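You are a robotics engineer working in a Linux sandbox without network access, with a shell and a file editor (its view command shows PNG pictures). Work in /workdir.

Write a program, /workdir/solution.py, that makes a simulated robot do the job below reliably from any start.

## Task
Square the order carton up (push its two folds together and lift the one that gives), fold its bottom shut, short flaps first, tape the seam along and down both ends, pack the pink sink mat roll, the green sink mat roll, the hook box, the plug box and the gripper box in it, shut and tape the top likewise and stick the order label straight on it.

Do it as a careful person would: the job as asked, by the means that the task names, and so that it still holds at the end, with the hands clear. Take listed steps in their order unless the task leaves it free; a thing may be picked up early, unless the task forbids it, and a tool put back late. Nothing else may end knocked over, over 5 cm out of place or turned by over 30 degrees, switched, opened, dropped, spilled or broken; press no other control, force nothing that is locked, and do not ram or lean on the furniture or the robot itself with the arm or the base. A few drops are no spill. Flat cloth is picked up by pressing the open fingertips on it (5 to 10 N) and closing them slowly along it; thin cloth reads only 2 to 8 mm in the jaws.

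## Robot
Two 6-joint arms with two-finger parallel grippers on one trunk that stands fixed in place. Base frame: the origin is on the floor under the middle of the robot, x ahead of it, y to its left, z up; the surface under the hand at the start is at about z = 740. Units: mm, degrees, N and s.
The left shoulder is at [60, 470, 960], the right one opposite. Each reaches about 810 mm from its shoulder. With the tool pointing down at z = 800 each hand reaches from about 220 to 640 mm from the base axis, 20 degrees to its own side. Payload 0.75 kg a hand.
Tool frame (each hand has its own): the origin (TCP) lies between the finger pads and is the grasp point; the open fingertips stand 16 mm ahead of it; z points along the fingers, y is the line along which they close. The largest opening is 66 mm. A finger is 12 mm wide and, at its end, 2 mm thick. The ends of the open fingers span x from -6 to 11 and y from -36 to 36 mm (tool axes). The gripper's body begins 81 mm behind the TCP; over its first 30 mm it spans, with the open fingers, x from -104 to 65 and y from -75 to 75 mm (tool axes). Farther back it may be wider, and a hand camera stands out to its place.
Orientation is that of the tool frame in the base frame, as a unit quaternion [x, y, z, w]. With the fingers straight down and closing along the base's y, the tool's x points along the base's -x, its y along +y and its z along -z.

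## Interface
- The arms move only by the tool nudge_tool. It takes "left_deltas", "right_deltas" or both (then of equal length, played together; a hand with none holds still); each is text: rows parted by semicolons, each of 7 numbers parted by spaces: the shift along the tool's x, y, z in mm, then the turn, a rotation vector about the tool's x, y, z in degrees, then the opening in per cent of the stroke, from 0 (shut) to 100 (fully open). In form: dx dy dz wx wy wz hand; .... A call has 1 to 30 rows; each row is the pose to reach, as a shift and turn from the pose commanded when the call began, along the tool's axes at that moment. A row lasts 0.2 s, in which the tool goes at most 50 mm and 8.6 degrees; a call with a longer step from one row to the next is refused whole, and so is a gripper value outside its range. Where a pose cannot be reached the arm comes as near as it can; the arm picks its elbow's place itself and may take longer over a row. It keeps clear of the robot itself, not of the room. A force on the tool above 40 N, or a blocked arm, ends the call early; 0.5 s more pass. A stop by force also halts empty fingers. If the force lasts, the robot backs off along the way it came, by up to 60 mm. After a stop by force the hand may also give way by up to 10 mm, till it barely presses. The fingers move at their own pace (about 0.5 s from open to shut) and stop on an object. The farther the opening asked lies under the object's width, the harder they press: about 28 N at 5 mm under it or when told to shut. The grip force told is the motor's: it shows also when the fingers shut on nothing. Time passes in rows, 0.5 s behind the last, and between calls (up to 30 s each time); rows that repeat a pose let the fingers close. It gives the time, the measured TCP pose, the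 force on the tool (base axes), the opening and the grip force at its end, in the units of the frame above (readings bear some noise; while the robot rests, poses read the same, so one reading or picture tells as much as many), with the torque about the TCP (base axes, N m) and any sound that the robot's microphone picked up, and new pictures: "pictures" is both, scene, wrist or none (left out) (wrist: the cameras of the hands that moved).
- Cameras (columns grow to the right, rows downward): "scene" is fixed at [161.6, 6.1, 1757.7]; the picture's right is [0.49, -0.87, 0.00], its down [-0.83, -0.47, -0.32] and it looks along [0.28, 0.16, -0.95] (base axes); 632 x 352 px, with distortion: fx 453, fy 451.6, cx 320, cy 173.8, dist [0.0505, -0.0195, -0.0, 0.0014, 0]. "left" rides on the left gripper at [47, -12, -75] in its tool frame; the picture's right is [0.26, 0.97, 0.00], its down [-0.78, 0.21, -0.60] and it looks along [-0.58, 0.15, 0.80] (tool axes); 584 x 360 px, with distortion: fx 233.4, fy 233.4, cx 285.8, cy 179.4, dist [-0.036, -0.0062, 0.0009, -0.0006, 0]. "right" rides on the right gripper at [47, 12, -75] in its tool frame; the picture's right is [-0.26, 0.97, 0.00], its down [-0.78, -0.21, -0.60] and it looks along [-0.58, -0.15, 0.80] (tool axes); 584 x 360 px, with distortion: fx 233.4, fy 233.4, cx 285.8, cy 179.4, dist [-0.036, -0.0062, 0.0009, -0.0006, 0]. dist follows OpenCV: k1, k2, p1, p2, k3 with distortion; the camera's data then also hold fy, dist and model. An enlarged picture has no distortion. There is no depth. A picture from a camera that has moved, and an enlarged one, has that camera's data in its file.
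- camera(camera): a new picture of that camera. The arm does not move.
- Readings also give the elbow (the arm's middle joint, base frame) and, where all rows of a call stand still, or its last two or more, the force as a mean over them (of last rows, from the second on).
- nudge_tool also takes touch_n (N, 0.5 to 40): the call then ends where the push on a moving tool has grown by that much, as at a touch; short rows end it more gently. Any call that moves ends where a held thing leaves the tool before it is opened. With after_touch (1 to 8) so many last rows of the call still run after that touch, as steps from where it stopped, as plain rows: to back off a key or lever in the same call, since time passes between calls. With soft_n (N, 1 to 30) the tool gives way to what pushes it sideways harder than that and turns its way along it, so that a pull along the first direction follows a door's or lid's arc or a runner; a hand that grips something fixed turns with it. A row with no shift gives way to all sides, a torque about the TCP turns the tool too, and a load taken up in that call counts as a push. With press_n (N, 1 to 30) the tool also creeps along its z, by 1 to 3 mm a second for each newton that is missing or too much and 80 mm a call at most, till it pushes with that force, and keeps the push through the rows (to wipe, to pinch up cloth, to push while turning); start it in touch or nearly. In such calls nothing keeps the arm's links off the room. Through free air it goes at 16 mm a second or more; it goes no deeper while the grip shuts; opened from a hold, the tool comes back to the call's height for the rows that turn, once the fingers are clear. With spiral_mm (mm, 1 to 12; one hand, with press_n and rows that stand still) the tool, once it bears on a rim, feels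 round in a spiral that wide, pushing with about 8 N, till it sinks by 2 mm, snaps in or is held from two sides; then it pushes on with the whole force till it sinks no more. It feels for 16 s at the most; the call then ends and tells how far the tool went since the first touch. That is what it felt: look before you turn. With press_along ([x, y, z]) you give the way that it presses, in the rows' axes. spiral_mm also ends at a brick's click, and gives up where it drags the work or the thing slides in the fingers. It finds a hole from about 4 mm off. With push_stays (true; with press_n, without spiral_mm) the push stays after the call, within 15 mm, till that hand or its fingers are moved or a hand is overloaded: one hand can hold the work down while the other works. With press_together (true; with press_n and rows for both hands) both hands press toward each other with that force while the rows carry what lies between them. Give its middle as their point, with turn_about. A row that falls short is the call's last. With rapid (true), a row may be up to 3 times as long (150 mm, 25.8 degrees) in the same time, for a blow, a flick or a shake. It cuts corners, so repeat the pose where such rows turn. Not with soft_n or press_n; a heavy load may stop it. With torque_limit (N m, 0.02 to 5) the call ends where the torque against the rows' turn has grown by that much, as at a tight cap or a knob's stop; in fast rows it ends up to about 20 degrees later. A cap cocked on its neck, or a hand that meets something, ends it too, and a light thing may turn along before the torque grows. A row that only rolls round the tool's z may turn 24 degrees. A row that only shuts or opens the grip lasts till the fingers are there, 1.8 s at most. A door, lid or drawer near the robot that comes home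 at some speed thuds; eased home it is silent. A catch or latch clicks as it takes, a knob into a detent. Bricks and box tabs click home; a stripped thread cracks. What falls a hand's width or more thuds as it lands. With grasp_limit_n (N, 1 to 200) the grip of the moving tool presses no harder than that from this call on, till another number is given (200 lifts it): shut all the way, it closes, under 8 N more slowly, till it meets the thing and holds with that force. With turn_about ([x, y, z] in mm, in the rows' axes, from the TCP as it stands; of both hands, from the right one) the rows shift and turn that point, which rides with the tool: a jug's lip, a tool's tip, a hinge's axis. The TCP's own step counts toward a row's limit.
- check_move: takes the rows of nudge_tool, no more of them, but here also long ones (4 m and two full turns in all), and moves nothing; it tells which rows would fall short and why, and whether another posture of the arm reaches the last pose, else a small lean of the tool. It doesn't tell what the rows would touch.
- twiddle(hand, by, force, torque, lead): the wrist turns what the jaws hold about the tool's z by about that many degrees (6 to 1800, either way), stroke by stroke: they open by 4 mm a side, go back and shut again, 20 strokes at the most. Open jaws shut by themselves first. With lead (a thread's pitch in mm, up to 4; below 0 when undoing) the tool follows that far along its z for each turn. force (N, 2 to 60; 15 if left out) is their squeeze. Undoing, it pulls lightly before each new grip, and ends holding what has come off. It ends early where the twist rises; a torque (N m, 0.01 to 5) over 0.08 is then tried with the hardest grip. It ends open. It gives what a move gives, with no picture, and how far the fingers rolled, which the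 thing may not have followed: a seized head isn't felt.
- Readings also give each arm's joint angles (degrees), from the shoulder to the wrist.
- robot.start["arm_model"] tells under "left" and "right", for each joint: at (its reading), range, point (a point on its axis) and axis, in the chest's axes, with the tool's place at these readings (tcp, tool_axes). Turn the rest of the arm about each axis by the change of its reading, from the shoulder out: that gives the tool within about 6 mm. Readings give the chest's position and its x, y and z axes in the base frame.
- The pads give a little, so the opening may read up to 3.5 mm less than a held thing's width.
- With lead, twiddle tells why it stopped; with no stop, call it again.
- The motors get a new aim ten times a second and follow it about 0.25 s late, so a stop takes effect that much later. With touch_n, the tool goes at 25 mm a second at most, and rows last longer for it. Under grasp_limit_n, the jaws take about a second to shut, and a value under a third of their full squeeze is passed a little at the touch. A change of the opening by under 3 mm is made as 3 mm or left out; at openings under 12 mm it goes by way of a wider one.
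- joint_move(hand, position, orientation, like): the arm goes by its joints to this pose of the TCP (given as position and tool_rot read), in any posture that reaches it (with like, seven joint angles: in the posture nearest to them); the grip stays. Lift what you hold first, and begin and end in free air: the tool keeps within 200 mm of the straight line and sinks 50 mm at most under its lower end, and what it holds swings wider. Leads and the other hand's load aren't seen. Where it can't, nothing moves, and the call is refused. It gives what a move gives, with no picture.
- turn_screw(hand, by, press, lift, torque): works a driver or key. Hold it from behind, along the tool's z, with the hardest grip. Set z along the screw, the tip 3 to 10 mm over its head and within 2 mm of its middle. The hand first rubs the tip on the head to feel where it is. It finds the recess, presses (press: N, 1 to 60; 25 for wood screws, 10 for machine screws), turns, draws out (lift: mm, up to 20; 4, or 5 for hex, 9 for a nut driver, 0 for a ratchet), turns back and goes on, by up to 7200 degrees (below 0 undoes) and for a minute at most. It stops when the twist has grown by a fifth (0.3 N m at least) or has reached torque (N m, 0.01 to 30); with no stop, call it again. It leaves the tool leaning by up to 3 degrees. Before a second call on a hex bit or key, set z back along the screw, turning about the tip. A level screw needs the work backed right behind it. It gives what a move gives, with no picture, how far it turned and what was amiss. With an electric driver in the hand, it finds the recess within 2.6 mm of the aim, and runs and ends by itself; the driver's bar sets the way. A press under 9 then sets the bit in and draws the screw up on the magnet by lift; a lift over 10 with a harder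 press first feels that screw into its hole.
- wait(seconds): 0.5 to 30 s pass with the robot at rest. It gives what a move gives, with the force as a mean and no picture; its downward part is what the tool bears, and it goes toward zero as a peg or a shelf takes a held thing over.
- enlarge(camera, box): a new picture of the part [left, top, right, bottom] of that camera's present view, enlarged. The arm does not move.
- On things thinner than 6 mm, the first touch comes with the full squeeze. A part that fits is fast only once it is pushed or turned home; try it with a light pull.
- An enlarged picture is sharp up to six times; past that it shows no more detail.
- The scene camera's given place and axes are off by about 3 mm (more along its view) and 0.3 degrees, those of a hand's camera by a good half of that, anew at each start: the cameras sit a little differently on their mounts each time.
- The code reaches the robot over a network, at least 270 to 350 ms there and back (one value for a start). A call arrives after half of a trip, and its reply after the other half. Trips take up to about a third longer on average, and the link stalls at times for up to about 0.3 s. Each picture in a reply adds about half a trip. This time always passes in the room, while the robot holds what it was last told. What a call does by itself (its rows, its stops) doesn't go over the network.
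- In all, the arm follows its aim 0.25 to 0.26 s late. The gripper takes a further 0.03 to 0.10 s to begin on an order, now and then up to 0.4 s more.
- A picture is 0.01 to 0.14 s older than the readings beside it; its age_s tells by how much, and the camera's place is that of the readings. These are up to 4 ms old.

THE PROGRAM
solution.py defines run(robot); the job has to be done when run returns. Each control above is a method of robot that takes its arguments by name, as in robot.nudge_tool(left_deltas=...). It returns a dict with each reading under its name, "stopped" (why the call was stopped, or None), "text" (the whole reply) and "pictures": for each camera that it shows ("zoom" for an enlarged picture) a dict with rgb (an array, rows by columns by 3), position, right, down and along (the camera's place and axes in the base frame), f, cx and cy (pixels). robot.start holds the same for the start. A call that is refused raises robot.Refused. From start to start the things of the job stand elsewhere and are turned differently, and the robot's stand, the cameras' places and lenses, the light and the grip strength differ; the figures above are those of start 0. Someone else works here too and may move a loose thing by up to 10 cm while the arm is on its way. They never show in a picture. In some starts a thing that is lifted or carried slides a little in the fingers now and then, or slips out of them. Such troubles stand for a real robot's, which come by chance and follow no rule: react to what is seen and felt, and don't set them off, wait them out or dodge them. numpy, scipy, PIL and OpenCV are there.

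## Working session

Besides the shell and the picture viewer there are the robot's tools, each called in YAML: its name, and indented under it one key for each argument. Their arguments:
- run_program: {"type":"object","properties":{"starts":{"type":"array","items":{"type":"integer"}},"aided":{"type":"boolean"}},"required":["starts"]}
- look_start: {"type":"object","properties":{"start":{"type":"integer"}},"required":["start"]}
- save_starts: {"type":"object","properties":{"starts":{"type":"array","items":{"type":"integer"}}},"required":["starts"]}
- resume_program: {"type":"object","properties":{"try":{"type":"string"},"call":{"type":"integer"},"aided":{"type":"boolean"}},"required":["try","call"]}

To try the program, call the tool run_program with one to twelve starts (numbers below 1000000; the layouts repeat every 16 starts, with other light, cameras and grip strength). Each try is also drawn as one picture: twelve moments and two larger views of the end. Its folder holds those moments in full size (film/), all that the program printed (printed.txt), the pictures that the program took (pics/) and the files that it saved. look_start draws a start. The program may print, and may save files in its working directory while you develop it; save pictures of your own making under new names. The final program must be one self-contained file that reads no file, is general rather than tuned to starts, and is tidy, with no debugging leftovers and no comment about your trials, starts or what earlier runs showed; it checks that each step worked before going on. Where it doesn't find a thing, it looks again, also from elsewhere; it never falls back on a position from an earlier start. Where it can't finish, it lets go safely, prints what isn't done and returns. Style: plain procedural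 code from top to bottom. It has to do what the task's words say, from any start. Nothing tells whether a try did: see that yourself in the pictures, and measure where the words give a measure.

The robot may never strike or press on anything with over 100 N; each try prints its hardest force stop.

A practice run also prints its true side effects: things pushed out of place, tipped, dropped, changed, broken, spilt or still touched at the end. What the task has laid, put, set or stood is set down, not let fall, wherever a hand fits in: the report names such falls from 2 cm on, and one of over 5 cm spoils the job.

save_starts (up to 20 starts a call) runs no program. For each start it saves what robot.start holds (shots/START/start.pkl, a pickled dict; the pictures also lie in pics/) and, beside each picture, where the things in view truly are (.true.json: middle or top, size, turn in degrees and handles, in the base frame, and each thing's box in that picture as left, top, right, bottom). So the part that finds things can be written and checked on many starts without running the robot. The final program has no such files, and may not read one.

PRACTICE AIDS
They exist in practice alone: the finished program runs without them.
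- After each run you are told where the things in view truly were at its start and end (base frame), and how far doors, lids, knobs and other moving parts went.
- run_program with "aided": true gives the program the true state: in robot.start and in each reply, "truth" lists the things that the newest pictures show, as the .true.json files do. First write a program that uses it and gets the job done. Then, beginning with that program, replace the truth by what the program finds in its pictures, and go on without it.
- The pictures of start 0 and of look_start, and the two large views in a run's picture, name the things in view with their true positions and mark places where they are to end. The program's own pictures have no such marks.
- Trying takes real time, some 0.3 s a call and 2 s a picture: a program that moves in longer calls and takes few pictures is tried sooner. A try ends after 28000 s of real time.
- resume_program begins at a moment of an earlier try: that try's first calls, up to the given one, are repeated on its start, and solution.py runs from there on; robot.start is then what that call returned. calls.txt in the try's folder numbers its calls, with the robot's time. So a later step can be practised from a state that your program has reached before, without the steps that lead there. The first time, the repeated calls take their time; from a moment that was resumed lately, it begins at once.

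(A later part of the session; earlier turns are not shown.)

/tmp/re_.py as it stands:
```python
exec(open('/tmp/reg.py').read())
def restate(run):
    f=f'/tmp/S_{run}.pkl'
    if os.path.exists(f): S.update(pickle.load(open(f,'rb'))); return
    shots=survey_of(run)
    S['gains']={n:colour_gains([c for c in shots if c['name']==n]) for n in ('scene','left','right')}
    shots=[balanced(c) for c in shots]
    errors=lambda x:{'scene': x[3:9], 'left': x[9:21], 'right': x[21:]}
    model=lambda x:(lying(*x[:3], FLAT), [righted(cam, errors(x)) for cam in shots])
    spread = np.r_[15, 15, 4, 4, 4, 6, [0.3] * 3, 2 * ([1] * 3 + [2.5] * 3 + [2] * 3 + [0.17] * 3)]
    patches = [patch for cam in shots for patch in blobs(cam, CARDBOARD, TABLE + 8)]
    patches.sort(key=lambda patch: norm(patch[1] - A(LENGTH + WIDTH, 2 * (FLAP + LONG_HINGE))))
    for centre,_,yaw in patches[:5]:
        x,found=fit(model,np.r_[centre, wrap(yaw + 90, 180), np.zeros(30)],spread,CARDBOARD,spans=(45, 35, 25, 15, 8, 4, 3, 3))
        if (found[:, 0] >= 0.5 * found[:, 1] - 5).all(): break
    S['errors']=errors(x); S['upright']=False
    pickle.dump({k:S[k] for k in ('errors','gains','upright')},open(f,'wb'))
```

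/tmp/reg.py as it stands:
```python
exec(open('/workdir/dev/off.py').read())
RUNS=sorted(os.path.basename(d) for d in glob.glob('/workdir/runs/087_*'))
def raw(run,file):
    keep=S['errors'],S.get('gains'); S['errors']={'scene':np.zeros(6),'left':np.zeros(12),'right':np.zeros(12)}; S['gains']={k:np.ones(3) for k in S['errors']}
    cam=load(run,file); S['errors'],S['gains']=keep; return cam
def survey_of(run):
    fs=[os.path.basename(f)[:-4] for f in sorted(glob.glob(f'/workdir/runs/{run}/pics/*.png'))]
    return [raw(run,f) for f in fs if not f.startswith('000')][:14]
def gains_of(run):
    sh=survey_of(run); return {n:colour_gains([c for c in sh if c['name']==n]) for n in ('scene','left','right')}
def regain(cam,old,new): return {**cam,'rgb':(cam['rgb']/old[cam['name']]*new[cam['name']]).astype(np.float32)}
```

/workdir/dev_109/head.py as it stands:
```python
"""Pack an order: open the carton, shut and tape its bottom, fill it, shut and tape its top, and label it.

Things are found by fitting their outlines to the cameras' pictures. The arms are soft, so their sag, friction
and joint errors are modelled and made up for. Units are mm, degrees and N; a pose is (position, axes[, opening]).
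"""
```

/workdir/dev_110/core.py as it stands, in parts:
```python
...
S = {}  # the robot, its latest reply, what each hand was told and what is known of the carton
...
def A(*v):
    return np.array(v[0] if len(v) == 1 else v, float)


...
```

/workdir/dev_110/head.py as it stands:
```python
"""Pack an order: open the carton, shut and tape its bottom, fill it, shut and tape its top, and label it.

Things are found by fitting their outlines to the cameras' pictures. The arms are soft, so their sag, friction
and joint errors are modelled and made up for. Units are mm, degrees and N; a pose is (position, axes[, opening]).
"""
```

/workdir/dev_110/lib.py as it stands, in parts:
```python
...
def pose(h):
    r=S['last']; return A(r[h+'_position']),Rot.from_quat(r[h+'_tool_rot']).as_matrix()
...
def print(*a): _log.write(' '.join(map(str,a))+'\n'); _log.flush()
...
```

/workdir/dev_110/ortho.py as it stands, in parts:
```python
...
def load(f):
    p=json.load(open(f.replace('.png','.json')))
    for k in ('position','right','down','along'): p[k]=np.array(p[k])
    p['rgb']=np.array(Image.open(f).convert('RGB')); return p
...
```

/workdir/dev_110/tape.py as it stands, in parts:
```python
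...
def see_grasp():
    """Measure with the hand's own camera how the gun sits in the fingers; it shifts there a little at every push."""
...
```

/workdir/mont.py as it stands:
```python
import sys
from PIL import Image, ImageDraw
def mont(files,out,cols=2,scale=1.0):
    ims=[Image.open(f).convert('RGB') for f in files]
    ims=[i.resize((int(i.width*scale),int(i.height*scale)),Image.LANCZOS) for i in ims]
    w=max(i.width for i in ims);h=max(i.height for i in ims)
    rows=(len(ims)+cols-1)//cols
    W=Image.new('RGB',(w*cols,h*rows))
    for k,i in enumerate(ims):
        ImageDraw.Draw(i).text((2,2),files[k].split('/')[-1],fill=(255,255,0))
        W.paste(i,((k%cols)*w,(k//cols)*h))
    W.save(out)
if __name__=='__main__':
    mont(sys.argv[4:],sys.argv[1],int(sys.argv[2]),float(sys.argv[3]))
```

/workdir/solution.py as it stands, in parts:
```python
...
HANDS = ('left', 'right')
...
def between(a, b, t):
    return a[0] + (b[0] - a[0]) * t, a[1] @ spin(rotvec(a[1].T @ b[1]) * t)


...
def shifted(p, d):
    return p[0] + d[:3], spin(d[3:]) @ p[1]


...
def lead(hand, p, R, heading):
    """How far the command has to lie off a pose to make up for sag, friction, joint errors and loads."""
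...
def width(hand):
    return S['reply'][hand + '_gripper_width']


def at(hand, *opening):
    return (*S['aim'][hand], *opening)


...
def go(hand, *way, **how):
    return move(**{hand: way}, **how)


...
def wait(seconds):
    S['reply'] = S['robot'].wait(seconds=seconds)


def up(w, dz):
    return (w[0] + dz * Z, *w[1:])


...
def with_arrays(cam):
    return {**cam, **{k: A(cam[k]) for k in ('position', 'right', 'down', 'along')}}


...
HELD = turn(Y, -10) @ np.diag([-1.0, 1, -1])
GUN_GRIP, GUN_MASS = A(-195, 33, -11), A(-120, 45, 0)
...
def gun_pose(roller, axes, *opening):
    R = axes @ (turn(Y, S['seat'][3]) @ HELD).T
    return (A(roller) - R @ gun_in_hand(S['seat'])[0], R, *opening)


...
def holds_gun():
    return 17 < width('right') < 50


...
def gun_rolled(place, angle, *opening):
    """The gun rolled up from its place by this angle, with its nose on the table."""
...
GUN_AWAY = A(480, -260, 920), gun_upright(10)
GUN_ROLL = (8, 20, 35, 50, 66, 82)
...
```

View /tmp/m.png

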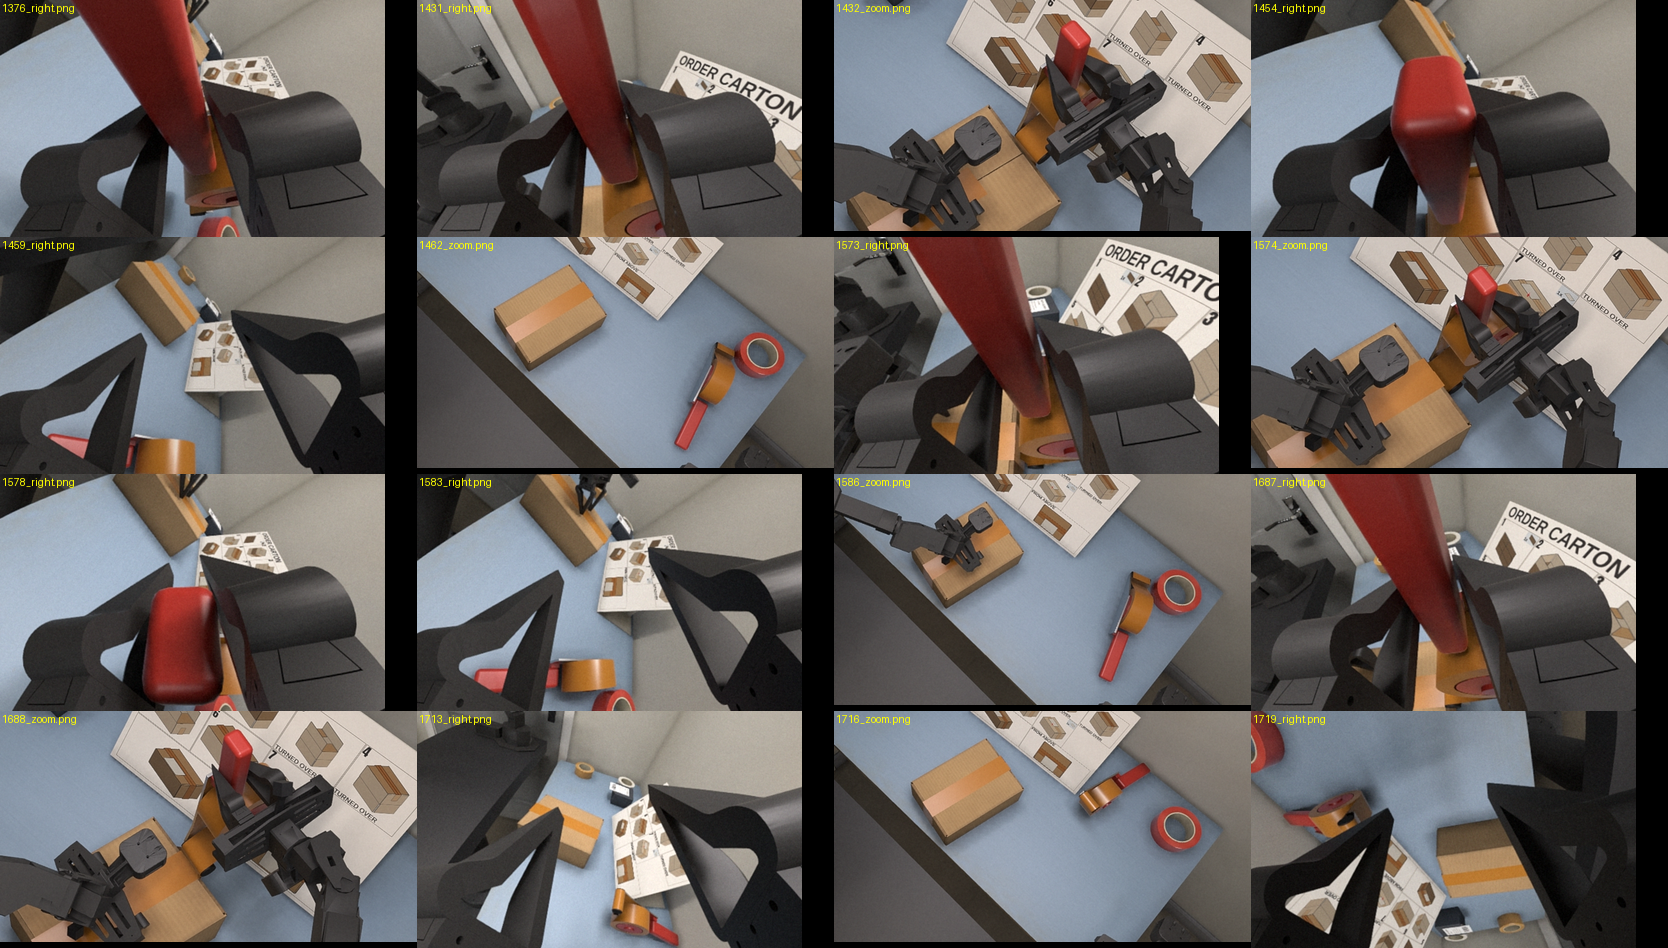

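```bash
cd /workdir; cat > /tmp/gr2.py <<'E'
exec(open('/tmp/re_.py').read())
f1=i0=GUN=lambda *x:0
for run in sys.argv[1:]:
  restate(run)
  S['grasp'],S['gun offset'],S['seat']=np.zeros((3,5))
  fs=sorted([os.path.basename(f)[:-4] for f in glob.glob(f'/workdir/runs/{run}/pics/*_right.png')],key=lambda f:int(f.split('_')[0]))
  takes=[];cur=[]
  for f in fs:
    n=int(f.split('_')[0])
    if n<170: continue
    cam=load(run,f,22); p,R=pose('right')
    held=abs(R[2,2])<0.45 and R[1,2]>0.3 and p[2]>850
    if not held:
        if cur: takes.append(cur); cur=[]
        continue
    cur.append((n,cam,p,R,'A' if -300<p[1]<-200 else 'H' if p[1]<-300 else 'w'))
  if cur: takes.append(cur)
  out=[]
  for t in takes:
    ws=[x for x in t if x[4]=='w']
    pick=[x for x in t if x[4]=='A'][:1]+ws[:1]+ws[1:][-1:]+[x for x in t if x[4]=='H']
    S['grasp']=A(-6,0,3,8,0); s=f'#{t[0][0]}'
    for n,cam,p,R,w in pick:
        load(run,f'{n:03d}_right',22); globals()['view']=lambda *a: cam
        see_grasp(); g=S['grasp']
        s+=f" {w}{g[0]:.0f}/{g[2]:.0f}/{g[3]:.0f}" if S['grasp known'] else f' {w}?({n})'
    out.append(s)
  print(run,' | '.join(out),flush=True)
E
R=($(ls runs | grep -E '^(093|096|109|111)_')); (python3 /tmp/gr2.py ${R[@]:0:24} > /tmp/gA.txt 2>&1 &  python3 /tmp/gr2.py ${R[@]:24} > /tmp/gB.txt 2>&1; wait); cat /tmp/gA.txt /tmp/gB.txt | wc
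```

```text
     48    1347   10189
```

```bash
cat /tmp/gA.txt /tmp/gB.txt | sed 's/_start/:/'
```

```text
093:100 #212 A-7/2/5 w-6/2/4 w-13/1/7 H-13/1/7 | #355 A-6/2/7 w-5/1/6 w-14/2/10 H-13/2/11 | #736 A-4/2/6 w-4/2/6 w-10/2/9 H-10/2/9 | #873 A-6/2/5 w-5/1/4 w-12/1/8 H-13/2/10
093:101 #212 A-5/3/9 w-5/2/9 w-16/1/16 H-19/2/16 | #353 A-6/1/7 w-4/1/5 w-11/-1/10 H?(416) H?(421)
093:102 #200 A-5/1/8 w-4/1/7 w-6/-1/6 H-5/-1/7 | #335 A-5/-0/7 w-4/-1/6 w-13/-2/9 H-11/-3/10 | #726 A-4/2/5 w-3/1/4 w-12/2/5 H-9/1/5 | #854 A-3/-5/7 w-2/-6/6 w-7/-6/8 H-6/-8/10
093:103 #204 A-1/-1/7 w-2/-1/7 w-5/-3/10 H-7/-2/9 | #337 A-3/1/9 w-4/1/8 w-13/-2/11 H-15/-2/11 | #475 A-0/1/7 w-1/1/7 w-14/0/13 H-14/1/10 | #610 A-2/1/6 w-3/1/7 w-12/2/10 H-11/1/8 | #987 A-3/1/8 w-3/1/7 w-5/-2/8 H-6/-2/8 | #1115 A-1/-1/7 w-4/-1/8 w-6/-2/8 H-6/-3/7 | #1221 A-4/1/8 w-4/1/7 w-6/-2/9 H-7/-2/9
093:104 #202 A-7/3/9 w-8/2/8 w-13/2/7 H-12/1/7 | #335 A-4/4/7 w-4/4/6 w-15/4/6 H-10/3/4 | #721 A-4/3/8 w-5/3/8 w-10/3/8 H-9/2/7 | #847 A-6/4/7 w-6/3/7 w-13/3/7 H-12/3/6 | #995 A-8/3/5 w-8/3/5 w-15/3/5 H-12/2/3 | #1101 A-11/36/-2 H-9/33/-4 | #1136 A-9/4/8 w-10/4/7 w-17/5/9 H-12/3/7
093:105 #213 A0/2/5 w-0/2/5 w-2/1/5 H-3/0/5 | #346 A-4/2/6 w-4/1/6 w-7/0/7 H-5/-0/8 | #720 A-2/2/5 w-3/2/4 w-5/-0/6 H-6/0/6 | #848 A-3/2/5 w-4/2/4 w-6/-0/5 H-7/1/5
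093:106 #240 A-7/2/5 w-8/2/5 w-15/2/6 H-13/1/6 | #374 A-5/2/4 w-6/2/3 w-14/2/3 H-11/0/3 | #751 A-4/3/7 w-5/2/6 w-9/-0/6 H-10/-0/7 | #869 A-3/3/4 w-4/3/4 w-10/2/3 H-9/1/4 | #1005 A-4/3/7 w-3/3/6 w-9/2/4 H-9/3/5
093:107 #215 A?(215) w?(222) w?(375) H?(387)
093:96 #203 A-0/6/5 w0/6/5 w-9/7/7 H-7/5/8 | #337 A-7/3/4 w-8/3/4 w-14/2/6 H-11/1/5 | #739 A-8/4/8 w-9/5/6 w-12/-3/11 H-12/-3/11 | #902 A-5/3/8 w-5/3/7 w-11/2/9 H-11/1/9
093:97 #221 A-1/2/11 w-2/2/10 w-7/1/19 H-6/1/19 | #300 A-2/0/10 w-2/-0/10 w-2/-1/10 H-1/-1/11 | #413 A-2/1/9 w-3/1/8 w-9/0/12 H-7/0/11 | #788 A-4/2/12 w-2/1/10 w-7/1/14 H-6/1/13 | #914 A-4/1/8 w-4/1/7 w-10/0/12 H-9/0/12
093:98 #211 A-5/1/6 w-4/1/5 w-7/-1/6 H-7/-4/8 | #343 A-6/3/8 w-5/2/7 w-8/-1/8 H-7/-1/9 | #716 A-3/1/4 w-3/0/4 w-6/-1/5 H-5/-1/6 | #844 A-6/2/6 w-6/1/5 w-9/-0/5 H-9/-2/8
093:99 #214 A-4/-0/9 w-4/-1/8 w-13/-1/19 H-18/1/22 | #311 A-4/-4/9 w-4/-4/8 w-8/-5/14 H-8/-4/13 | #433 A-2/-1/8 w-3/-0/9 w-7/-2/13 H-10/-0/13 | #571 A-4/-0/9 w-4/-1/9 w-11/-1/13 H-13/-0/14 | #947 A-5/-0/9 w-4/-1/8 w-10/-2/12 H-11/-1/13 | #1084 A-6/-3/8 w-5/-3/7 w-10/-4/11 H-11/-3/12 | #1220 A-4/-1/6 w-3/-1/6 w-9/-2/10 H-11/-1/11
096:101 #213 A-6/3/10 w-5/3/9 w-16/3/14 H-16/2/14 | #345 A-5/2/9 w-5/2/8 w-11/0/11 H-11/-0/11 | #720 A-4/0/6 w-4/-0/6 w-10/-1/10 H-9/-1/9 | #846 A-6/3/9 w-5/2/8 w-12/1/13 H-16/3/20
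096:107 #213 A-3/0/5 w-3/0/5 w-10/-1/6 H-9/-2/6 | #345 A-4/4/7 w-4/3/6 w-9/3/9 H-10/3/10 | #722 A-5/5/5 w-5/5/5 w-11/5/9 H-8/4/7 | #860 A-4/2/6 w-5/3/6 w-10/1/8 H-9/1/9 H?(927)
096:108 #212 A-10/4/5 w-10/3/5 w-19/5/7 H-14/3/7 | #353 A-10/4/5 w-10/4/6 w-18/5/6 H-16/3/7 | #745 A-9/3/8 w-9/3/8 w-15/3/8 H-11/2/7 | #882 A-10/5/3 w-11/6/4 w-18/6/3 H-14/4/3
096:109 #222 A-3/0/6 w-3/-0/6 w-8/-1/8 H-11/-3/10 | #355 A-3/0/8 w-4/1/8 w-9/-1/12 H-11/-2/13 | #729 A-4/1/8 w-4/0/7 w-6/-1/11 H-7/-1/10 | #855 A-5/1/8 w-4/0/6 w-8/-1/9 H-9/-1/9
096:110 #214 A-1/-1/4 w-1/-1/4 w-15/-3/10 H-15/-3/10 | #374 A-4/0/9 w-4/-0/8 w-8/-1/11 H-9/-1/12 | #747 A-2/2/7 w-2/1/6 w-9/-1/10 H-9/-1/9 | #883 A-4/0/7 w-3/-1/6 w-7/-2/9 H-9/-2/9
096:111 #205 A-4/5/8 w-6/6/6 w-10/-0/14 H-8/-0/13 | #347 A-10/4/6 w-12/5/6 w-19/4/5 H-18/2/6 | #722 A-5/5/5 w-6/5/5 w-12/5/7 H-10/5/7 | #859 A-5/5/8 w-4/5/7 w-12/6/8 H-11/6/8
096:112 #201 A-6/3/10 w-5/3/10 w-9/1/10 H?(277) | #389 A-5/2/7 w-5/1/7 w-8/-0/8 H-10/-3/11 | #761 A-5/2/8 w-4/1/7 w-8/-3/10 H-9/-2/11 | #888 A-7/-3/9 w-7/-3/8 w-11/-4/11 H-15/-4/13
096:113 #214 A-5/2/5 w-5/2/5 w-14/3/18 H-12/3/17 | #347 A-5/1/10 w-6/1/10 w-7/-1/12 H-8/-0/12 | #725 A-3/2/6 w-3/2/4 w-7/0/14 H-9/2/16 | #852 A-4/2/4 w-4/2/4 w-8/1/13 H-7/1/13 | #959 A-2/3/7 w-1/2/6 w-6/1/16 H-5/1/17
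096:114 #213 A-5/1/7 w-5/1/7 w-8/-0/8 H-8/-0/7 | #344 A-6/1/9 w-5/1/7 w-11/0/11 H-11/0/11 | #716 A-4/3/6 w-5/3/6 w-12/1/13 H-11/1/12 | #851 A-7/5/6 w-5/5/5 w-11/4/14 H-11/4/15 | #986 A-4/3/7 w-5/3/7 w-13/3/12 H-16/1/16
096:115 #266 A-2/2/7 w-2/2/7 w-9/1/19 H-7/0/19 | #344 A-4/-1/7 w-4/-2/7 w-7/-3/8 H-7/-3/8 | #464 A-5/1/8 w-3/0/7 w-16/-3/10 H-14/-3/10 | #856 A-5/0/9 w-4/-0/8 w-8/-2/10 H-8/-2/11 | #991 A-1/-2/6 w-2/-2/6 w-7/-3/8 H-7/-3/8
096:116 #223 A-5/2/5 w-5/2/5 w-14/1/10 H-21/-1/17 | #373 A-5/3/6 w-4/2/6 w-19/-1/17 H-19/-2/21 | #775 A-3/2/4 w-4/2/4 w-12/1/8 H-17/3/9 | #921 A-5/3/6 w-3/2/4 w-12/2/11 H-15/2/12
096:117 #213 A-4/-0/8 w-4/-1/8 w-11/-1/12 H-11/-1/12 | #356 A-5/0/10 w-3/-0/8 w-7/-1/10 H-8/-1/12 | #728 A-5/2/8 w-4/1/8 w-12/-1/9 H-11/-1/9 | #864 A-5/1/11 w-4/1/10 w-10/0/13 H-7/-0/12
109:113 #214 A-2/2/5 w-4/3/5 w-11/2/20 H-10/2/20 | #357 A-4/2/7 w-3/1/6 w-10/-0/10 H-10/0/11 | #734 A-4/0/6 w-5/0/6 w-8/-1/8 H-8/-1/8 | #862 A-4/2/6 w-4/2/5 w-9/1/16 H-12/3/18
109:118 #228 A-7/0/4 w-6/-0/3 w-10/-2/5 H-9/-2/6 | #376 A-5/2/7 w-5/2/7 w-12/-0/7 H-11/-0/9 | #789 A-6/1/4 w-5/0/3 w-8/-2/4 H-9/-1/8 | #922 A0/3/5 w0/3/5 w-7/3/6 H-8/3/9
109:119 #231 A-4/2/9 w-3/1/8 w-10/-1/10 H-12/-0/12 | #368 A-3/-0/9 w-2/-1/8 w-8/-2/11 H-9/-1/13 | #760 A-1/-0/7 w-1/-1/7 w-6/-2/10 H-8/-0/12 | #893 A-6/0/7 w-3/-1/5 w-11/-1/10 H-14/0/13
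109:120 #210 A-8/4/8 w-8/3/7 w-19/4/20 H-29/14/29 | #309 A-11/3/9 w-13/3/10 w-21/5/22 H-25/7/24 | #379 A-9/3/10 w-8/3/9 w-15/3/19 H-16/4/20 | #458 A-11/18/0 H-8/16/1 | #495 A-9/3/9 w-9/3/9 w-11/3/11 H-10/3/10 | #608 A-11/3/8 w-11/2/7 w-19/3/24 H-25/10/33 | #711 A-9/4/9 w-9/3/8 w-17/4/19 H-27/9/23 | #857 A-10/3/11 w-10/3/13 w-16/4/22 H-20/11/37
109:121 #206 A-3/-1/6 w-3/-1/6 w-10/-1/10 H-13/-4/12 | #341 A-3/-0/5 w-2/-0/4 w-11/-6/8 H-11/-8/10 | #731 A-2/0/6 w-3/-0/6 w-11/-4/10 H-11/-4/10 | #860 A-1/-0/6 w-2/-0/6 w-8/-2/10 H-9/-3/5
109:122 #210 A-4/1/5 w-5/1/5 w-11/1/8 H-11/1/5 | #346 A-2/2/5 w-3/1/4 w-12/2/6 H-13/1/8 | #722 A-7/0/9 w-8/1/9 w-11/-1/10 H-14/-4/11 | #859 A-4/1/5 w-5/0/5 w-13/1/8 H-12/0/6
109:123 #263 A-4/-0/6 w-3/-0/5 w-6/-2/6 H-8/-1/6 | #394 A-3/0/9 w-3/-0/8 w-6/-1/10 H-8/-0/11 | #777 A-4/0/8 w-3/-0/8 w-8/-1/11 H-9/-6/15 | #905 A1/3/8 w0/2/9 w-4/1/16 H-6/1/17
109:124 #203 A-14/5/9 w-16/5/10 w-23/5/10 H-19/4/20 | #388 A-11/25/-1 H-9/23/-2 | #426 A-12/24/-0 H-10/22/-2 | #463 A-11/4/11 w-13/4/11 w-16/4/16 H-14/3/15 | #855 A-11/6/7 w-11/6/6 w-17/7/10 H-17/6/9 | #1033 A-12/9/4 w-13/9/4 w-20/10/5 H-16/9/4
109:125 #225 A-4/1/9 w-4/0/7 w-10/-1/12 H-11/-0/13 | #366 A-2/0/7 w-3/0/7 w-8/-1/10 H-8/-1/9 | #768 A-1/2/9 w-2/2/9 w-6/-0/14 H-9/0/14 | #904 A-3/3/8 w-3/2/8 w-2/-1/21 H-7/3/31 | #972 A-4/1/7 w-3/0/6 w-5/-0/7 H-6/-0/7
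109:126 #204 A-3/2/4 w-3/1/3 w-6/-1/7 H-8/-0/6 | #339 A-3/-1/8 w-3/-1/7 w-7/-2/11 H-9/-2/11 | #737 A-1/1/4 w-3/1/4 w-11/-1/7 H-13/-1/7 | #890 A-1/2/5 w-2/-2/5 w-15/-5/12 H-16/-4/12 | #1063 A-1/2/5 w-1/1/4 w-4/-0/5 H-6/1/6
109:127 #204 A-6/4/8 w-5/4/8 w-15/3/16 H-17/4/15 | #348 A-7/1/7 w-8/1/7 w-17/2/11 H-21/3/13 | #735 A-7/1/8 w-7/1/8 w-10/1/9 H-12/1/10 | #863 A-9/4/6 w-9/3/6 w-15/3/5 H-17/4/8
109:128 #217 A-8/4/9 w-7/4/8 w-11/1/9 H-12/1/9 | #351 A-7/4/5 w-7/4/4 w-17/4/6 H-15/3/5 | #736 A-5/2/6 w-4/2/5 w-9/1/7 H-9/1/8 | #864 A-4/4/6 w-4/4/5 w-12/1/7 H-12/1/4
111:120 #212 A-5/5/8 w-6/4/7 w-14/4/19 H-19/7/21 | #311 A-11/3/11 w-11/2/11 w-18/3/12 H-17/3/12 | #435 A-10/4/9 w-9/3/8 w-27/5/19 H-30/13/30 | #551 A-10/4/9 w-9/3/8 w-15/2/12 H-14/2/11 | #949 A-15/10/2 w-16/10/3 w-26/9/8 H-26/9/8 | #1043 A-9/4/9 w-9/3/8 w-12/3/19 H-16/6/22 | #1159 A-10/3/9 w-8/2/8 w-16/3/19 H-21/8/25 | #1235 A-9/4/10 w-8/3/9 w-13/3/22 H-17/9/29 | #1310 A-10/4/10 w-9/3/9 w-12/2/18 H-12/3/17 | #1437 A-9/3/11 w-11/4/14 w-19/4/17 H-23/6/26
111:129 #213 A-5/-1/5 w-5/-1/5 w-7/-2/6 H-8/-2/7 | #347 A-8/1/8 w-7/0/7 w-13/-2/8 H-13/-2/9 | #724 A-5/1/7 w-3/1/6 w-8/-1/7 H-9/-1/6 | #851 A-5/1/6 w-4/1/6 w-9/-2/7 H-9/-2/8
111:130 #212 A-6/2/9 w-7/2/9 w-14/0/12 H-16/1/13 | #356 A-3/1/8 w-3/1/7 w-11/1/9 H-10/0/11 | #728 A-7/2/9 w-6/1/8 w-11/1/10 H-10/1/12 | #855 A-6/3/7 w-5/3/7 w-16/3/10 H-17/3/12
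111:131 #213 A-1/0/4 w-1/0/4 w-5/-2/6 H-5/-2/4 | #356 A-2/0/4 w-3/-0/4 w-6/-2/4 H-6/-2/3 | #729 A-3/0/5 w-3/-1/5 w-6/-2/6 H-5/-3/5 | #857 A-2/-0/5 w-2/-1/4 w-5/-2/5 H-5/-2/5 | #994 A-4/0/5 w-4/0/4 w-8/-1/4 H-6/-2/3
111:132 #204 A-5/2/7 w-5/2/7 w-10/2/13 H-11/2/13 | #339 A-6/2/4 w-7/2/3 w-13/0/6 H-13/0/7 | #723 A-7/2/5 w-8/3/4 w-11/1/5 H-11/2/7 | #859 A-5/2/4 w-5/3/2 w-9/1/4 H-10/2/6
111:133 #214 A-4/1/8 w-4/1/7 w-7/-1/9 H-8/-0/9 | #349 A-4/3/12 w-3/2/10 w-7/0/12 H-8/1/13 | #736 A-5/1/9 w-3/0/8 w-7/-1/11 H-6/-1/11 | #864 A-4/3/12 w-2/2/10 w-6/1/11 H-6/1/10
111:134 #224 A-3/-1/7 w-3/-2/6 w-14/-3/19 H-15/-3/21 | #322 A-4/-1/6 w-3/-2/5 w-6/-2/6 H-5/-3/4 | #437 A-2/1/8 w-3/1/7 w-11/-1/13 H-11/-2/11 | #819 A-4/-2/6 w-5/-1/6 w-13/-3/14 H-15/-2/14 | #966 A-2/-1/7 w-2/-1/7 w-10/-2/10 H-9/-3/9
111:135 #203 A-6/-7/11 w-5/-7/10 w-17/-7/19 H-18/-7/18 | #364 A2/1/7 w1/1/7 w-1/-0/9 H-3/-0/9 | #504 A-5/-3/8 w-5/-6/10 w-16/-9/22 H-18/-8/21 | #897 A-0/-0/8 w-2/-0/8 w-6/-3/13 H-7/-4/11 | #1025 A0/2/12 w2/-2/12 w-3/-3/18 H-5/-2/17
111:136 #203 A-6/3/10 w-7/3/10 w-21/6/19 H-22/6/19 | #292 A-6/3/12 w-6/2/11 w-12/3/18 H-17/5/21 | #372 A-8/2/11 w-9/2/11 w-12/2/14 H-10/2/13 | #484 A-8/3/8 w-9/3/8 w-29/5/16 H-31/7/18 | #662 A-7/4/8 w-7/4/8 w-14/3/11 H-13/3/11 | #1039 A-9/1/11 w-10/1/11 w-14/-0/14 H-14/-1/11 | #1167 A-6/3/10 w-6/3/10 w-14/4/19 H-19/6/20
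111:137 #211 A-6/2/3 w-6/2/3 w-11/0/4 H-11/0/5 | #345 A-3/2/5 w-4/2/4 w-7/0/4 H-9/1/8 | #719 A-3/3/4 w-3/2/4 w-10/0/6 H-12/2/9 | #848 A-3/2/3 w-4/1/3 w-20/-0/9 H-20/0/10
111:138 #214 A-5/4/9 w-4/3/8 w-7/-0/22 H-15/7/34 | #311 A-6/3/9 w-7/3/9 w-10/2/22 H-16/8/33 | #391 A-5/3/9 w-4/3/8 w-13/3/18 H-10/2/16 | #512 A-9/3/7 w-8/2/6 w-12/1/19 H-18/8/29 | #591 A-6/2/7 w-5/2/7 w-9/1/16 H-10/3/19 | #722 A-7/0/6 w-6/-0/5 w-20/1/16 H-21/1/17 | #1121 A-6/2/10 w-5/2/9 w-14/3/14 H-14/-0/16 | #1257 A-8/3/8 w-7/3/8 w-10/1/22 H-14/7/34 | #1333 A-6/4/7 w-5/3/6 w-12/3/21 H-16/7/26 | #1410 A-7/2/10 w-6/2/10 w-11/3/11 H-7/-13/27 H?(1459) | #1544 A-10/3/9 w-9/3/8 w-10/1/21 H?(1578) H?(1583) | #1656 A-7/4/9 w-6/3/8 w-9/2/19 H?(1713)
111:139 
```

```bash
cd /workdir/runs; ls 096_start112/pics | grep png | sort -V | awk -F_ '$1>235&&$1<300' | tr '\n' ' '; echo; ls 093_start101/pics | grep png | sort -V | awk -F_ '$1>385&&$1<430' | tr '\n' ' '; echo;  ls 096_start107/pics | grep png | sort -V | awk -F_ '$1>900&&$1<940' | tr '\n' ' '; echo; awk 'NR>1{printf "%s:%.1f%s ", $1, $2-t, substr($4,1,1)} {t=$2}' 096_start112/calls.txt | tr ' ' '\n' | awk -F: '($1>205&&$1<255)' | tr '\n' ' '; python3 ../mont.py /tmp/m.png 4 0.66 096_start112/pics/277_right.png $(ls 096_start112/pics/28[0-9]*png | head -2) 093_start101/pics/416_right.png 093_start101/pics/421_right.png 096_start107/pics/92[0-9]_right.png $(ls 096_start107/pics/93*zoom.png | head -1)
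```

```text
239_right.png 241_right.png 242_zoom.png 243_left.png 248_right.png 252_right.png 253_zoom.png 254_left.png 277_right.png 281_zoom.png 284_right.png 287_right.png 290_right.png 293_right.png 297_right.png 
390_right.png 393_right.png 394_zoom.png 395_left.png 416_right.png 421_right.png 422_zoom.png 426_right.png 429_right.png 
901_zoom.png 902_left.png 922_right.png 927_right.png 930_zoom.png 933_right.png 936_right.png 
206:0.7e 207:0.4c 208:2.2n 209:1.1n 210:1.0n 211:1.4n 212:0.4c 213:1.9n 214:2.1n 215:0.2c 216:0.7e 217:0.5c 218:2.0n 219:1.5n 220:1.2n 221:1.6n 222:1.0n 223:1.5n 224:2.4n 225:1.0n 226:1.4n 227:1.1n 228:2.0n 229:1.9n 230:1.8n 231:1.9n 232:2.8n 233:1.8n 234:1.0n 235:3.5n 236:6.9n 237:1.6n 238:2.8n 239:0.3c 240:1.3n 241:3.2n 242:0.4e 243:1.1n 244:5.7n 245:0.3c 246:1.2n 247:4.1n 248:0.2c 249:1.2n 250:3.7n 251:0.3c 252:1.2n 253:3.7n 254:0.3c 
```

View /tmp/m.png

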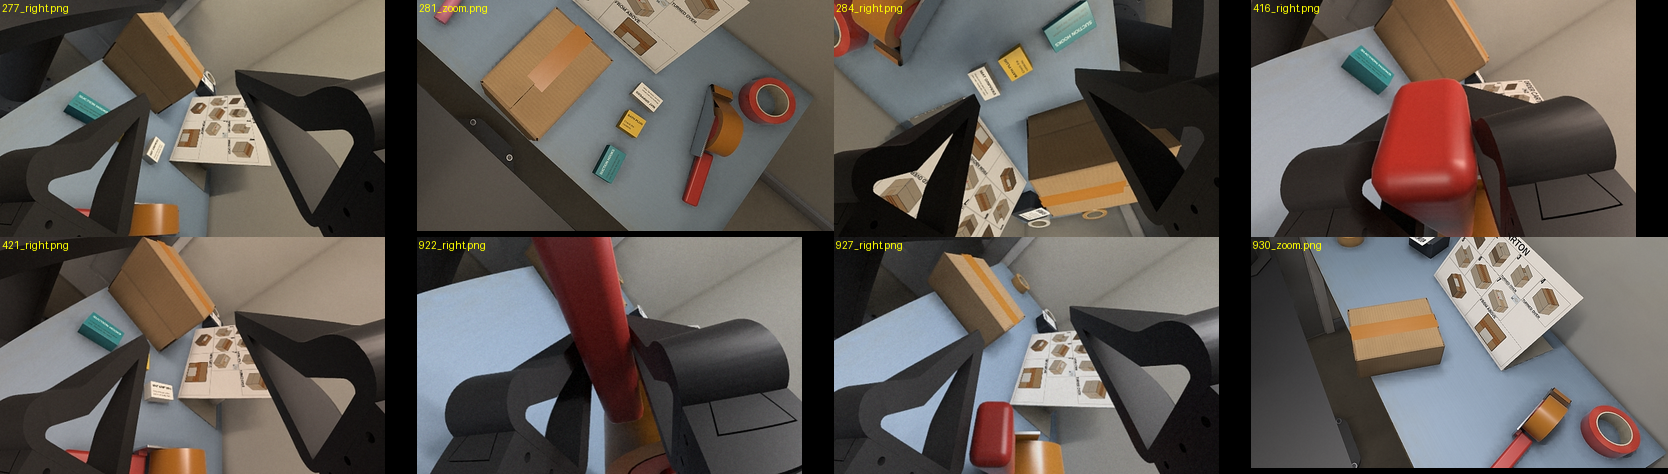

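```bash
cd /workdir; cat > mkres.py <<'E'
# usage: python3 mkres.py RUN test.py  -> solution.py = tidy program + restored state + test(robot)
import sys,json,subprocess
run,test=sys.argv[1:3]
subprocess.run('python3 mk.py /tmp/tidy.py >/dev/null',shell=True,cwd='/workdir')
exec(open('/tmp/re_.py').read())
restate(run)
lens=json.load(open(f'/workdir/runs/{run}/pics/000_scene.json'))
shape_=cv2.imread(f'/workdir/runs/{run}/pics/000_scene.png').shape
s=open('/tmp/tidy.py').read()+'''

def run(robot):
    np.set_printoptions(precision=1, suppress=True, linewidth=200)
    S.update({'robot': robot, 'heard': [], 'upright': False, 'gun drift': np.zeros(3), 'panels': []})
    S['reply'] = robot.start if 'left_position' in robot.start else robot.wait(seconds=0.5)
    S['shoulder'] = {'left': A(60, 470, 960), 'right': A(60, -470, 960)}
    S['errors'] = {k: A(v) for k, v in %r.items()}
    S['gains'] = {k: A(v) for k, v in %r.items()}
    S['lens'] = {**with_arrays(%r), 'rgb': np.zeros(%r)}
    for key in ('heading', 'trim', 'push'):
        S[key] = {h: np.zeros(6) for h in HANDS}
    S['loads'] = {'left': {}, 'right': {}}
    S['opening'] = {h: 100 if width(h) > 60 else 0 for h in HANDS}
    S['aim'] = {h: pose(h) for h in HANDS}
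    test(robot)


def retell():
    S['told'] = {h: shifted(at(h), lead(h, *at(h), S['heading'][h])) for h in HANDS}


'''%({k:v.round(3).tolist() for k,v in S['errors'].items()},{k:np.round(v,3).tolist() for k,v in S['gains'].items()},lens,shape_)+open(test).read()
open('/workdir/solution.py','w').write(s)
E
cat > /tmp/t1.py <<'E'
def report(tag):
    r = S['reply']
    line = f"{tag} t={r['time_s']} w={width('right'):.1f} f={r['right_finger_force']} z={pose('right')[0][2]:.0f} F={r['right_force']} {r['stopped']} {S['heard']}"
    if holds_gun():
        see_grasp()
        line += f" {S['grasp']} {S['grasp known']}"
    print(line)


def test(robot):
    S['loads']['right'] = {'gun': (-4.5 * Z, HELD @ (GUN_MASS - GUN_GRIP))}
    S['opening']['right'] = 0
    retell()
    S['grasp'], S['gun offset'] = A(-9, 0, 1, 10, 0), np.zeros(5)
    S['seat'] = S['grasp'] + S['gun offset']
    home = A(468, -356, 3)
    report('start')
    a, b = gun_pose(*GUN_AWAY), up(gun_rolled(home, GUN_ROLL[-1]), 70)
    go('right', a, step=20, deg=5)
    report('A')
    for t in (0.25, 0.5, 0.75, 1):
        go('right', between(a, b, t), step=20, deg=5)
        report(t)
    for dz in (-25, -50):
        go('right', up(b, dz), step=20, deg=5)
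        report(dz)
E
python3 mkres.py 096_start112 /tmp/t1.py
```

```text
(no output)
```

resume_program:
  try: "096_start112"
  call: 235

```text
start 112: the program ran to its end; ended at 482 s after 15 calls; force stops 0; side effects: order gun is still touched; picture: runs/112_start112/film.png
truly, at the start (base frame, mm): sink mat roll middle [434.0, 317.0, 760.0], turned -169.0 degrees; order carton inside top [395.0, 120.0, 828.0], turned -90.0 degrees; sink mat roll middle [459.0, 410.0, 760.0], turned 176.0 degrees; hook box middle [349.0, -274.0, 757.0], turned 10.0 degrees; plug box middle [463.0, -256.0, 757.0], turned -83.0 degrees; gripper box middle [543.0, -245.0, 755.0], turned 88.0 degrees; order label middle [657.0, 324.0, 815.0], turned -77.0 degrees; order carton back bottom flap middle [346.0, -50.0, 752.0], turned to 0.0 degrees (shut 90.0, open 0.0); order carton back wall middle [440.0, -50.0, 752.0], turned to 178.0 degrees (shut 90.0, open 0.0); order carton left bottom flap middle [350.0, 155.0, 749.0], turned to 0.0 degrees (shut 90.0, open 0.0); order carton left wall middle [440.0, 155.0, 749.0], turned to 2.0 degrees (shut 90.0, open 0.0); order carton front bottom flap middle [346.0, 120.0, 742.0], turned to 0.0 degrees (shut 90.0, open 0.0); order carton left top flap middle [530.0, 155.0, 749.0], turned to 0.0 degrees (shut 90.0, open 0.0); order carton back top flap middle [534.0, -50.0, 752.0], turned to 0.0 degrees (shut 90.0, open 0.0); order carton front top flap middle [534.0, 120.0, 742.0], turned to 0.0 degrees (shut 90.0, open 0.0); stock tape roll middle [430.0, 530.0, 764.0], turned -90.0 degrees
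truly, at the end (base frame, mm): order carton middle [396.0, 73.0, 876.0], turned 177.0 degrees; sink mat roll middle [434.0, 317.0, 760.0], turned -169.0 degrees; order carton inside top [391.0, -14.0, 921.0], turned 177.0 degrees; sink mat roll middle [459.0, 410.0, 760.0], turned 176.0 degrees; hook box middle [349.0, -274.0, 757.0], turned 10.0 degrees; plug box middle [463.0, -256.0, 757.0], turned -83.0 degrees; gripper box middle [543.0, -245.0, 755.0], turned 88.0 degrees; order label middle [657.0, 324.0, 815.0], turned -77.0 degrees; red tape gun middle [435.0, -406.0, 879.0], turned 3.0 degrees; door lever middle [139.0, 672.0, 1021.0], turned to -0.0 degrees (shut 0.0, open 40.0); order carton back wall middle [383.0, -100.0, 876.0], turned to 91.2 degrees (shut 90.0, open 0.0); order carton back top flap middle [383.0, -100.0, 783.0], turned to 0.8 degrees (shut 90.0, open 0.0); order carton back bottom flap middle [386.0, -57.0, 927.0], turned to 90.3 degrees (shut 90.0, open 0.0); order carton right bottom flap middle [311.0, -10.0, 923.0], turned to 90.0 degrees (shut 90.0, open 0.0); order carton left bottom flap middle [468.0, -17.0, 923.0], turned to 90.0 degrees (shut 90.0, open 0.0); stock tape roll middle [740.0, -480.0, 764.0], turned -90.0 degrees
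truly, parts that move: order carton back bottom flap turns from 90 (shut) to 0 (open) degrees: 0 at the start, -105.9 to 90.3 on the way, 90.3 at the end; order carton back wall turns from 90 (shut) to 0 (open) degrees: 178 at the start, 45 to 178 on the way, 91.2 at the end; order carton left bottom flap turns from 90 (shut) to 0 (open) degrees: 0 at the start, 0 to 124.2 on the way, 90 at the end; order carton left wall turns from 90 (shut) to 0 (open) degrees: 2 at the start, 2 to 135 on the way, 88.8 at the end; order carton front bottom flap turns from 90 (shut) to 0 (open) degrees: 0 at the start, -105 to 90.3 on the way, 90.3 at the end; order carton left top flap turns from 90 (shut) to 0 (open) degrees: 0 at the start, 0 to 0 on the way, -0 at the end; order carton back top flap turns from 90 (shut) to 0 (open) degrees: 0 at the start, -2.4 to 2 on the way, 0.8 at the end; order carton front top flap turns from 90 (shut) to 0 (open) degrees: 0 at the start, -0.5 to 5.8 on the way, 2 at the end
start t=464.0 w=20.5 f=32.1 z=1268 F=[0.3, 1.2, -6.0] None [] [-9.6  2.7  1.4  8.9  0.2] True
A t=468.9 w=20.5 f=32.0 z=1131 F=[-6.4, 0.9, -4.0] None [] [-11.3   3.1   1.9   9.6   0.3] True
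0.25 t=471.1 w=20.5 f=32.6 z=1079 F=[1.0, 1.1, -1.7] None [] [-12.    1.6   1.9   9.4   0.3] True
0.5 t=473.4 w=20.5 f=32.3 z=1032 F=[0.3, 0.3, -2.5] None [] [-18.2   1.1   4.8  12.6   1.1] True
0.75 t=475.6 w=20.5 f=32.1 z=986 F=[0.9, -0.4, -1.7] None [] [-12.8   0.6   3.2  11.3   0.9] True
1 t=477.9 w=19.5 f=32.3 z=937 F=[1.7, 0.0, -1.5] None [] [-11.8   1.2   0.1  12.4   1.4] True
-25 t=479.8 w=19.5 f=31.9 z=914 F=[-3.1, 2.8, -1.8] None [] [-11.2   1.4  -0.6  11.9   1.1] True
-50 t=481.7 w=19.5 f=32.5 z=888 F=[-2.8, 1.1, -0.9] None [] [-11.4   1.8  -0.4  11.9   1.2] True
```

```bash
cd /workdir; python3 - <<'E'
s=open('/tmp/t1.py').read()
s=s[:s.index("    report('start')")]+'''    a, b = gun_pose(*GUN_AWAY), up(gun_rolled(home, GUN_ROLL[-1]), 70)
    for k in range(5):
        go('right', a, b, step=20, deg=5)
        report('H')
        if not holds_gun():
            print(S['reply']['text'])
            break
        go('right', a, up(a, 100), step=20, deg=5)
        report('up')
'''
open('/tmp/t2.py','w').write(s)
E
python3 mkres.py 096_start112 /tmp/t2.py
```

```text
(no output)
```

resume_program:
  try: "096_start112"
  call: 235

```text
start 112: the program ran to its end; ended at 519 s after 20 calls; force stops 0; side effects: order gun is still touched; picture: runs/113_start112/film.png
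truly, at the start (base frame, mm): sink mat roll middle [434.0, 317.0, 760.0], turned -169.0 degrees; order carton inside top [395.0, 120.0, 828.0], turned -90.0 degrees; sink mat roll middle [459.0, 410.0, 760.0], turned 176.0 degrees; hook box middle [349.0, -274.0, 757.0], turned 10.0 degrees; plug box middle [463.0, -256.0, 757.0], turned -83.0 degrees; gripper box middle [543.0, -245.0, 755.0], turned 88.0 degrees; order label middle [657.0, 324.0, 815.0], turned -77.0 degrees; order carton back bottom flap middle [346.0, -50.0, 752.0], turned to 0.0 degrees (shut 90.0, open 0.0); order carton back wall middle [440.0, -50.0, 752.0], turned to 178.0 degrees (shut 90.0, open 0.0); order carton left bottom flap middle [350.0, 155.0, 749.0], turned to 0.0 degrees (shut 90.0, open 0.0); order carton left wall middle [440.0, 155.0, 749.0], turned to 2.0 degrees (shut 90.0, open 0.0); order carton front bottom flap middle [346.0, 120.0, 742.0], turned to 0.0 degrees (shut 90.0, open 0.0); order carton left top flap middle [530.0, 155.0, 749.0], turned to 0.0 degrees (shut 90.0, open 0.0); order carton back top flap middle [534.0, -50.0, 752.0], turned to 0.0 degrees (shut 90.0, open 0.0); order carton front top flap middle [534.0, 120.0, 742.0], turned to 0.0 degrees (shut 90.0, open 0.0); stock tape roll middle [430.0, 530.0, 764.0], turned -90.0 degrees
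truly, at the end (base frame, mm): order carton middle [396.0, 73.0, 876.0], turned 177.0 degrees; sink mat roll middle [434.0, 317.0, 760.0], turned -169.0 degrees; order carton inside top [391.0, -14.0, 921.0], turned 177.0 degrees; sink mat roll middle [459.0, 410.0, 760.0], turned 176.0 degrees; hook box middle [349.0, -274.0, 757.0], turned 10.0 degrees; plug box middle [463.0, -256.0, 757.0], turned -83.0 degrees; gripper box middle [543.0, -245.0, 755.0], turned 88.0 degrees; order label middle [657.0, 324.0, 815.0], turned -77.0 degrees; red tape gun middle [517.0, -265.0, 1161.0], turned 10.0 degrees; door lever middle [139.0, 672.0, 1021.0], turned to -0.0 degrees (shut 0.0, open 40.0); order carton back bottom flap middle [386.0, -57.0, 927.0], turned to 90.3 degrees (shut 90.0, open 0.0); order carton left bottom flap middle [468.0, -17.0, 923.0], turned to 90.0 degrees (shut 90.0, open 0.0); order carton back wall middle [383.0, -100.0, 876.0], turned to 91.2 degrees (shut 90.0, open 0.0); stock tape roll middle [430.0, 530.0, 764.0], turned -90.0 degrees; order carton left wall middle [511.0, -20.0, 876.0], turned to 88.8 degrees (shut 90.0, open 0.0); order carton front bottom flap middle [393.0, 30.0, 927.0], turned to 90.3 degrees (shut 90.0, open 0.0)
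truly, parts that move: order carton back bottom flap turns from 90 (shut) to 0 (open) degrees: 0 at the start, 0 to 90.3 on the way, 90.3 at the end; order carton back wall turns from 90 (shut) to 0 (open) degrees: 178 at the start, 91.2 to 178 on the way, 91.2 at the end; order carton left bottom flap turns from 90 (shut) to 0 (open) degrees: 0 at the start, 0 to 90 on the way, 90 at the end; order carton left wall turns from 90 (shut) to 0 (open) degrees: 2 at the start, 2 to 88.8 on the way, 88.8 at the end; order carton front bottom flap turns from 90 (shut) to 0 (open) degrees: 0 at the start, 0 to 90.3 on the way, 90.3 at the end; order carton left top flap turns from 90 (shut) to 0 (open) degrees: 0 at the start, 0 to 0 on the way, 0 at the end; order carton back top flap turns from 90 (shut) to 0 (open) degrees: 0 at the start, 0 to 0.8 on the way, 0.8 at the end; order carton front top flap turns from 90 (shut) to 0 (open) degrees: 0 at the start, 0 to 0 on the way, 0 at the end
H t=470.9 w=20.5 f=31.8 z=944 F=[0.1, 0.0, -1.2] None [] [-9.8  0.8  2.1 10.   0.6] True
up t=476.1 w=19.5 f=32.2 z=1224 F=[0.8, -0.4, -7.5] None [] [-11.    2.3  -0.5  10.8   0.8] True
H t=481.4 w=19.2 f=32.3 z=941 F=[0.6, -0.2, -2.5] None [] [-11.2   1.9  -0.1  11.8   1. ] True
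up t=486.7 w=19.2 f=31.5 z=1224 F=[0.7, -0.6, -7.0] None [] [-10.8   2.3  -0.6  10.8   0.7] True
H t=492.0 w=19.2 f=32.4 z=943 F=[0.4, -0.5, -2.1] None [] [-11.7   0.9   0.3  11.8   0.9] True
up t=497.4 w=19.2 f=31.9 z=1222 F=[2.3, 0.1, -7.3] None [] [-11.3   2.8  -0.6  10.6   0.7] True
H t=502.7 w=19.2 f=32.3 z=944 F=[0.4, 0.1, -1.1] None [] [-10.1   1.4  -0.2  11.2   0.7] True
up t=508.0 w=18.6 f=32.1 z=1224 F=[0.5, -0.5, -7.6] None [] [-12.3   2.8  -4.5  12.9   0.6] True
H t=513.3 w=18.6 f=32.2 z=943 F=[-0.1, 0.5, -1.7] None [] [-18.3   1.8  -1.8  15.2   0.5] True
up t=518.6 w=18.6 f=31.9 z=1223 F=[0.5, 0.7, -7.4] None [] [-14.8   2.4  -3.9  13.7   0.7] True
```

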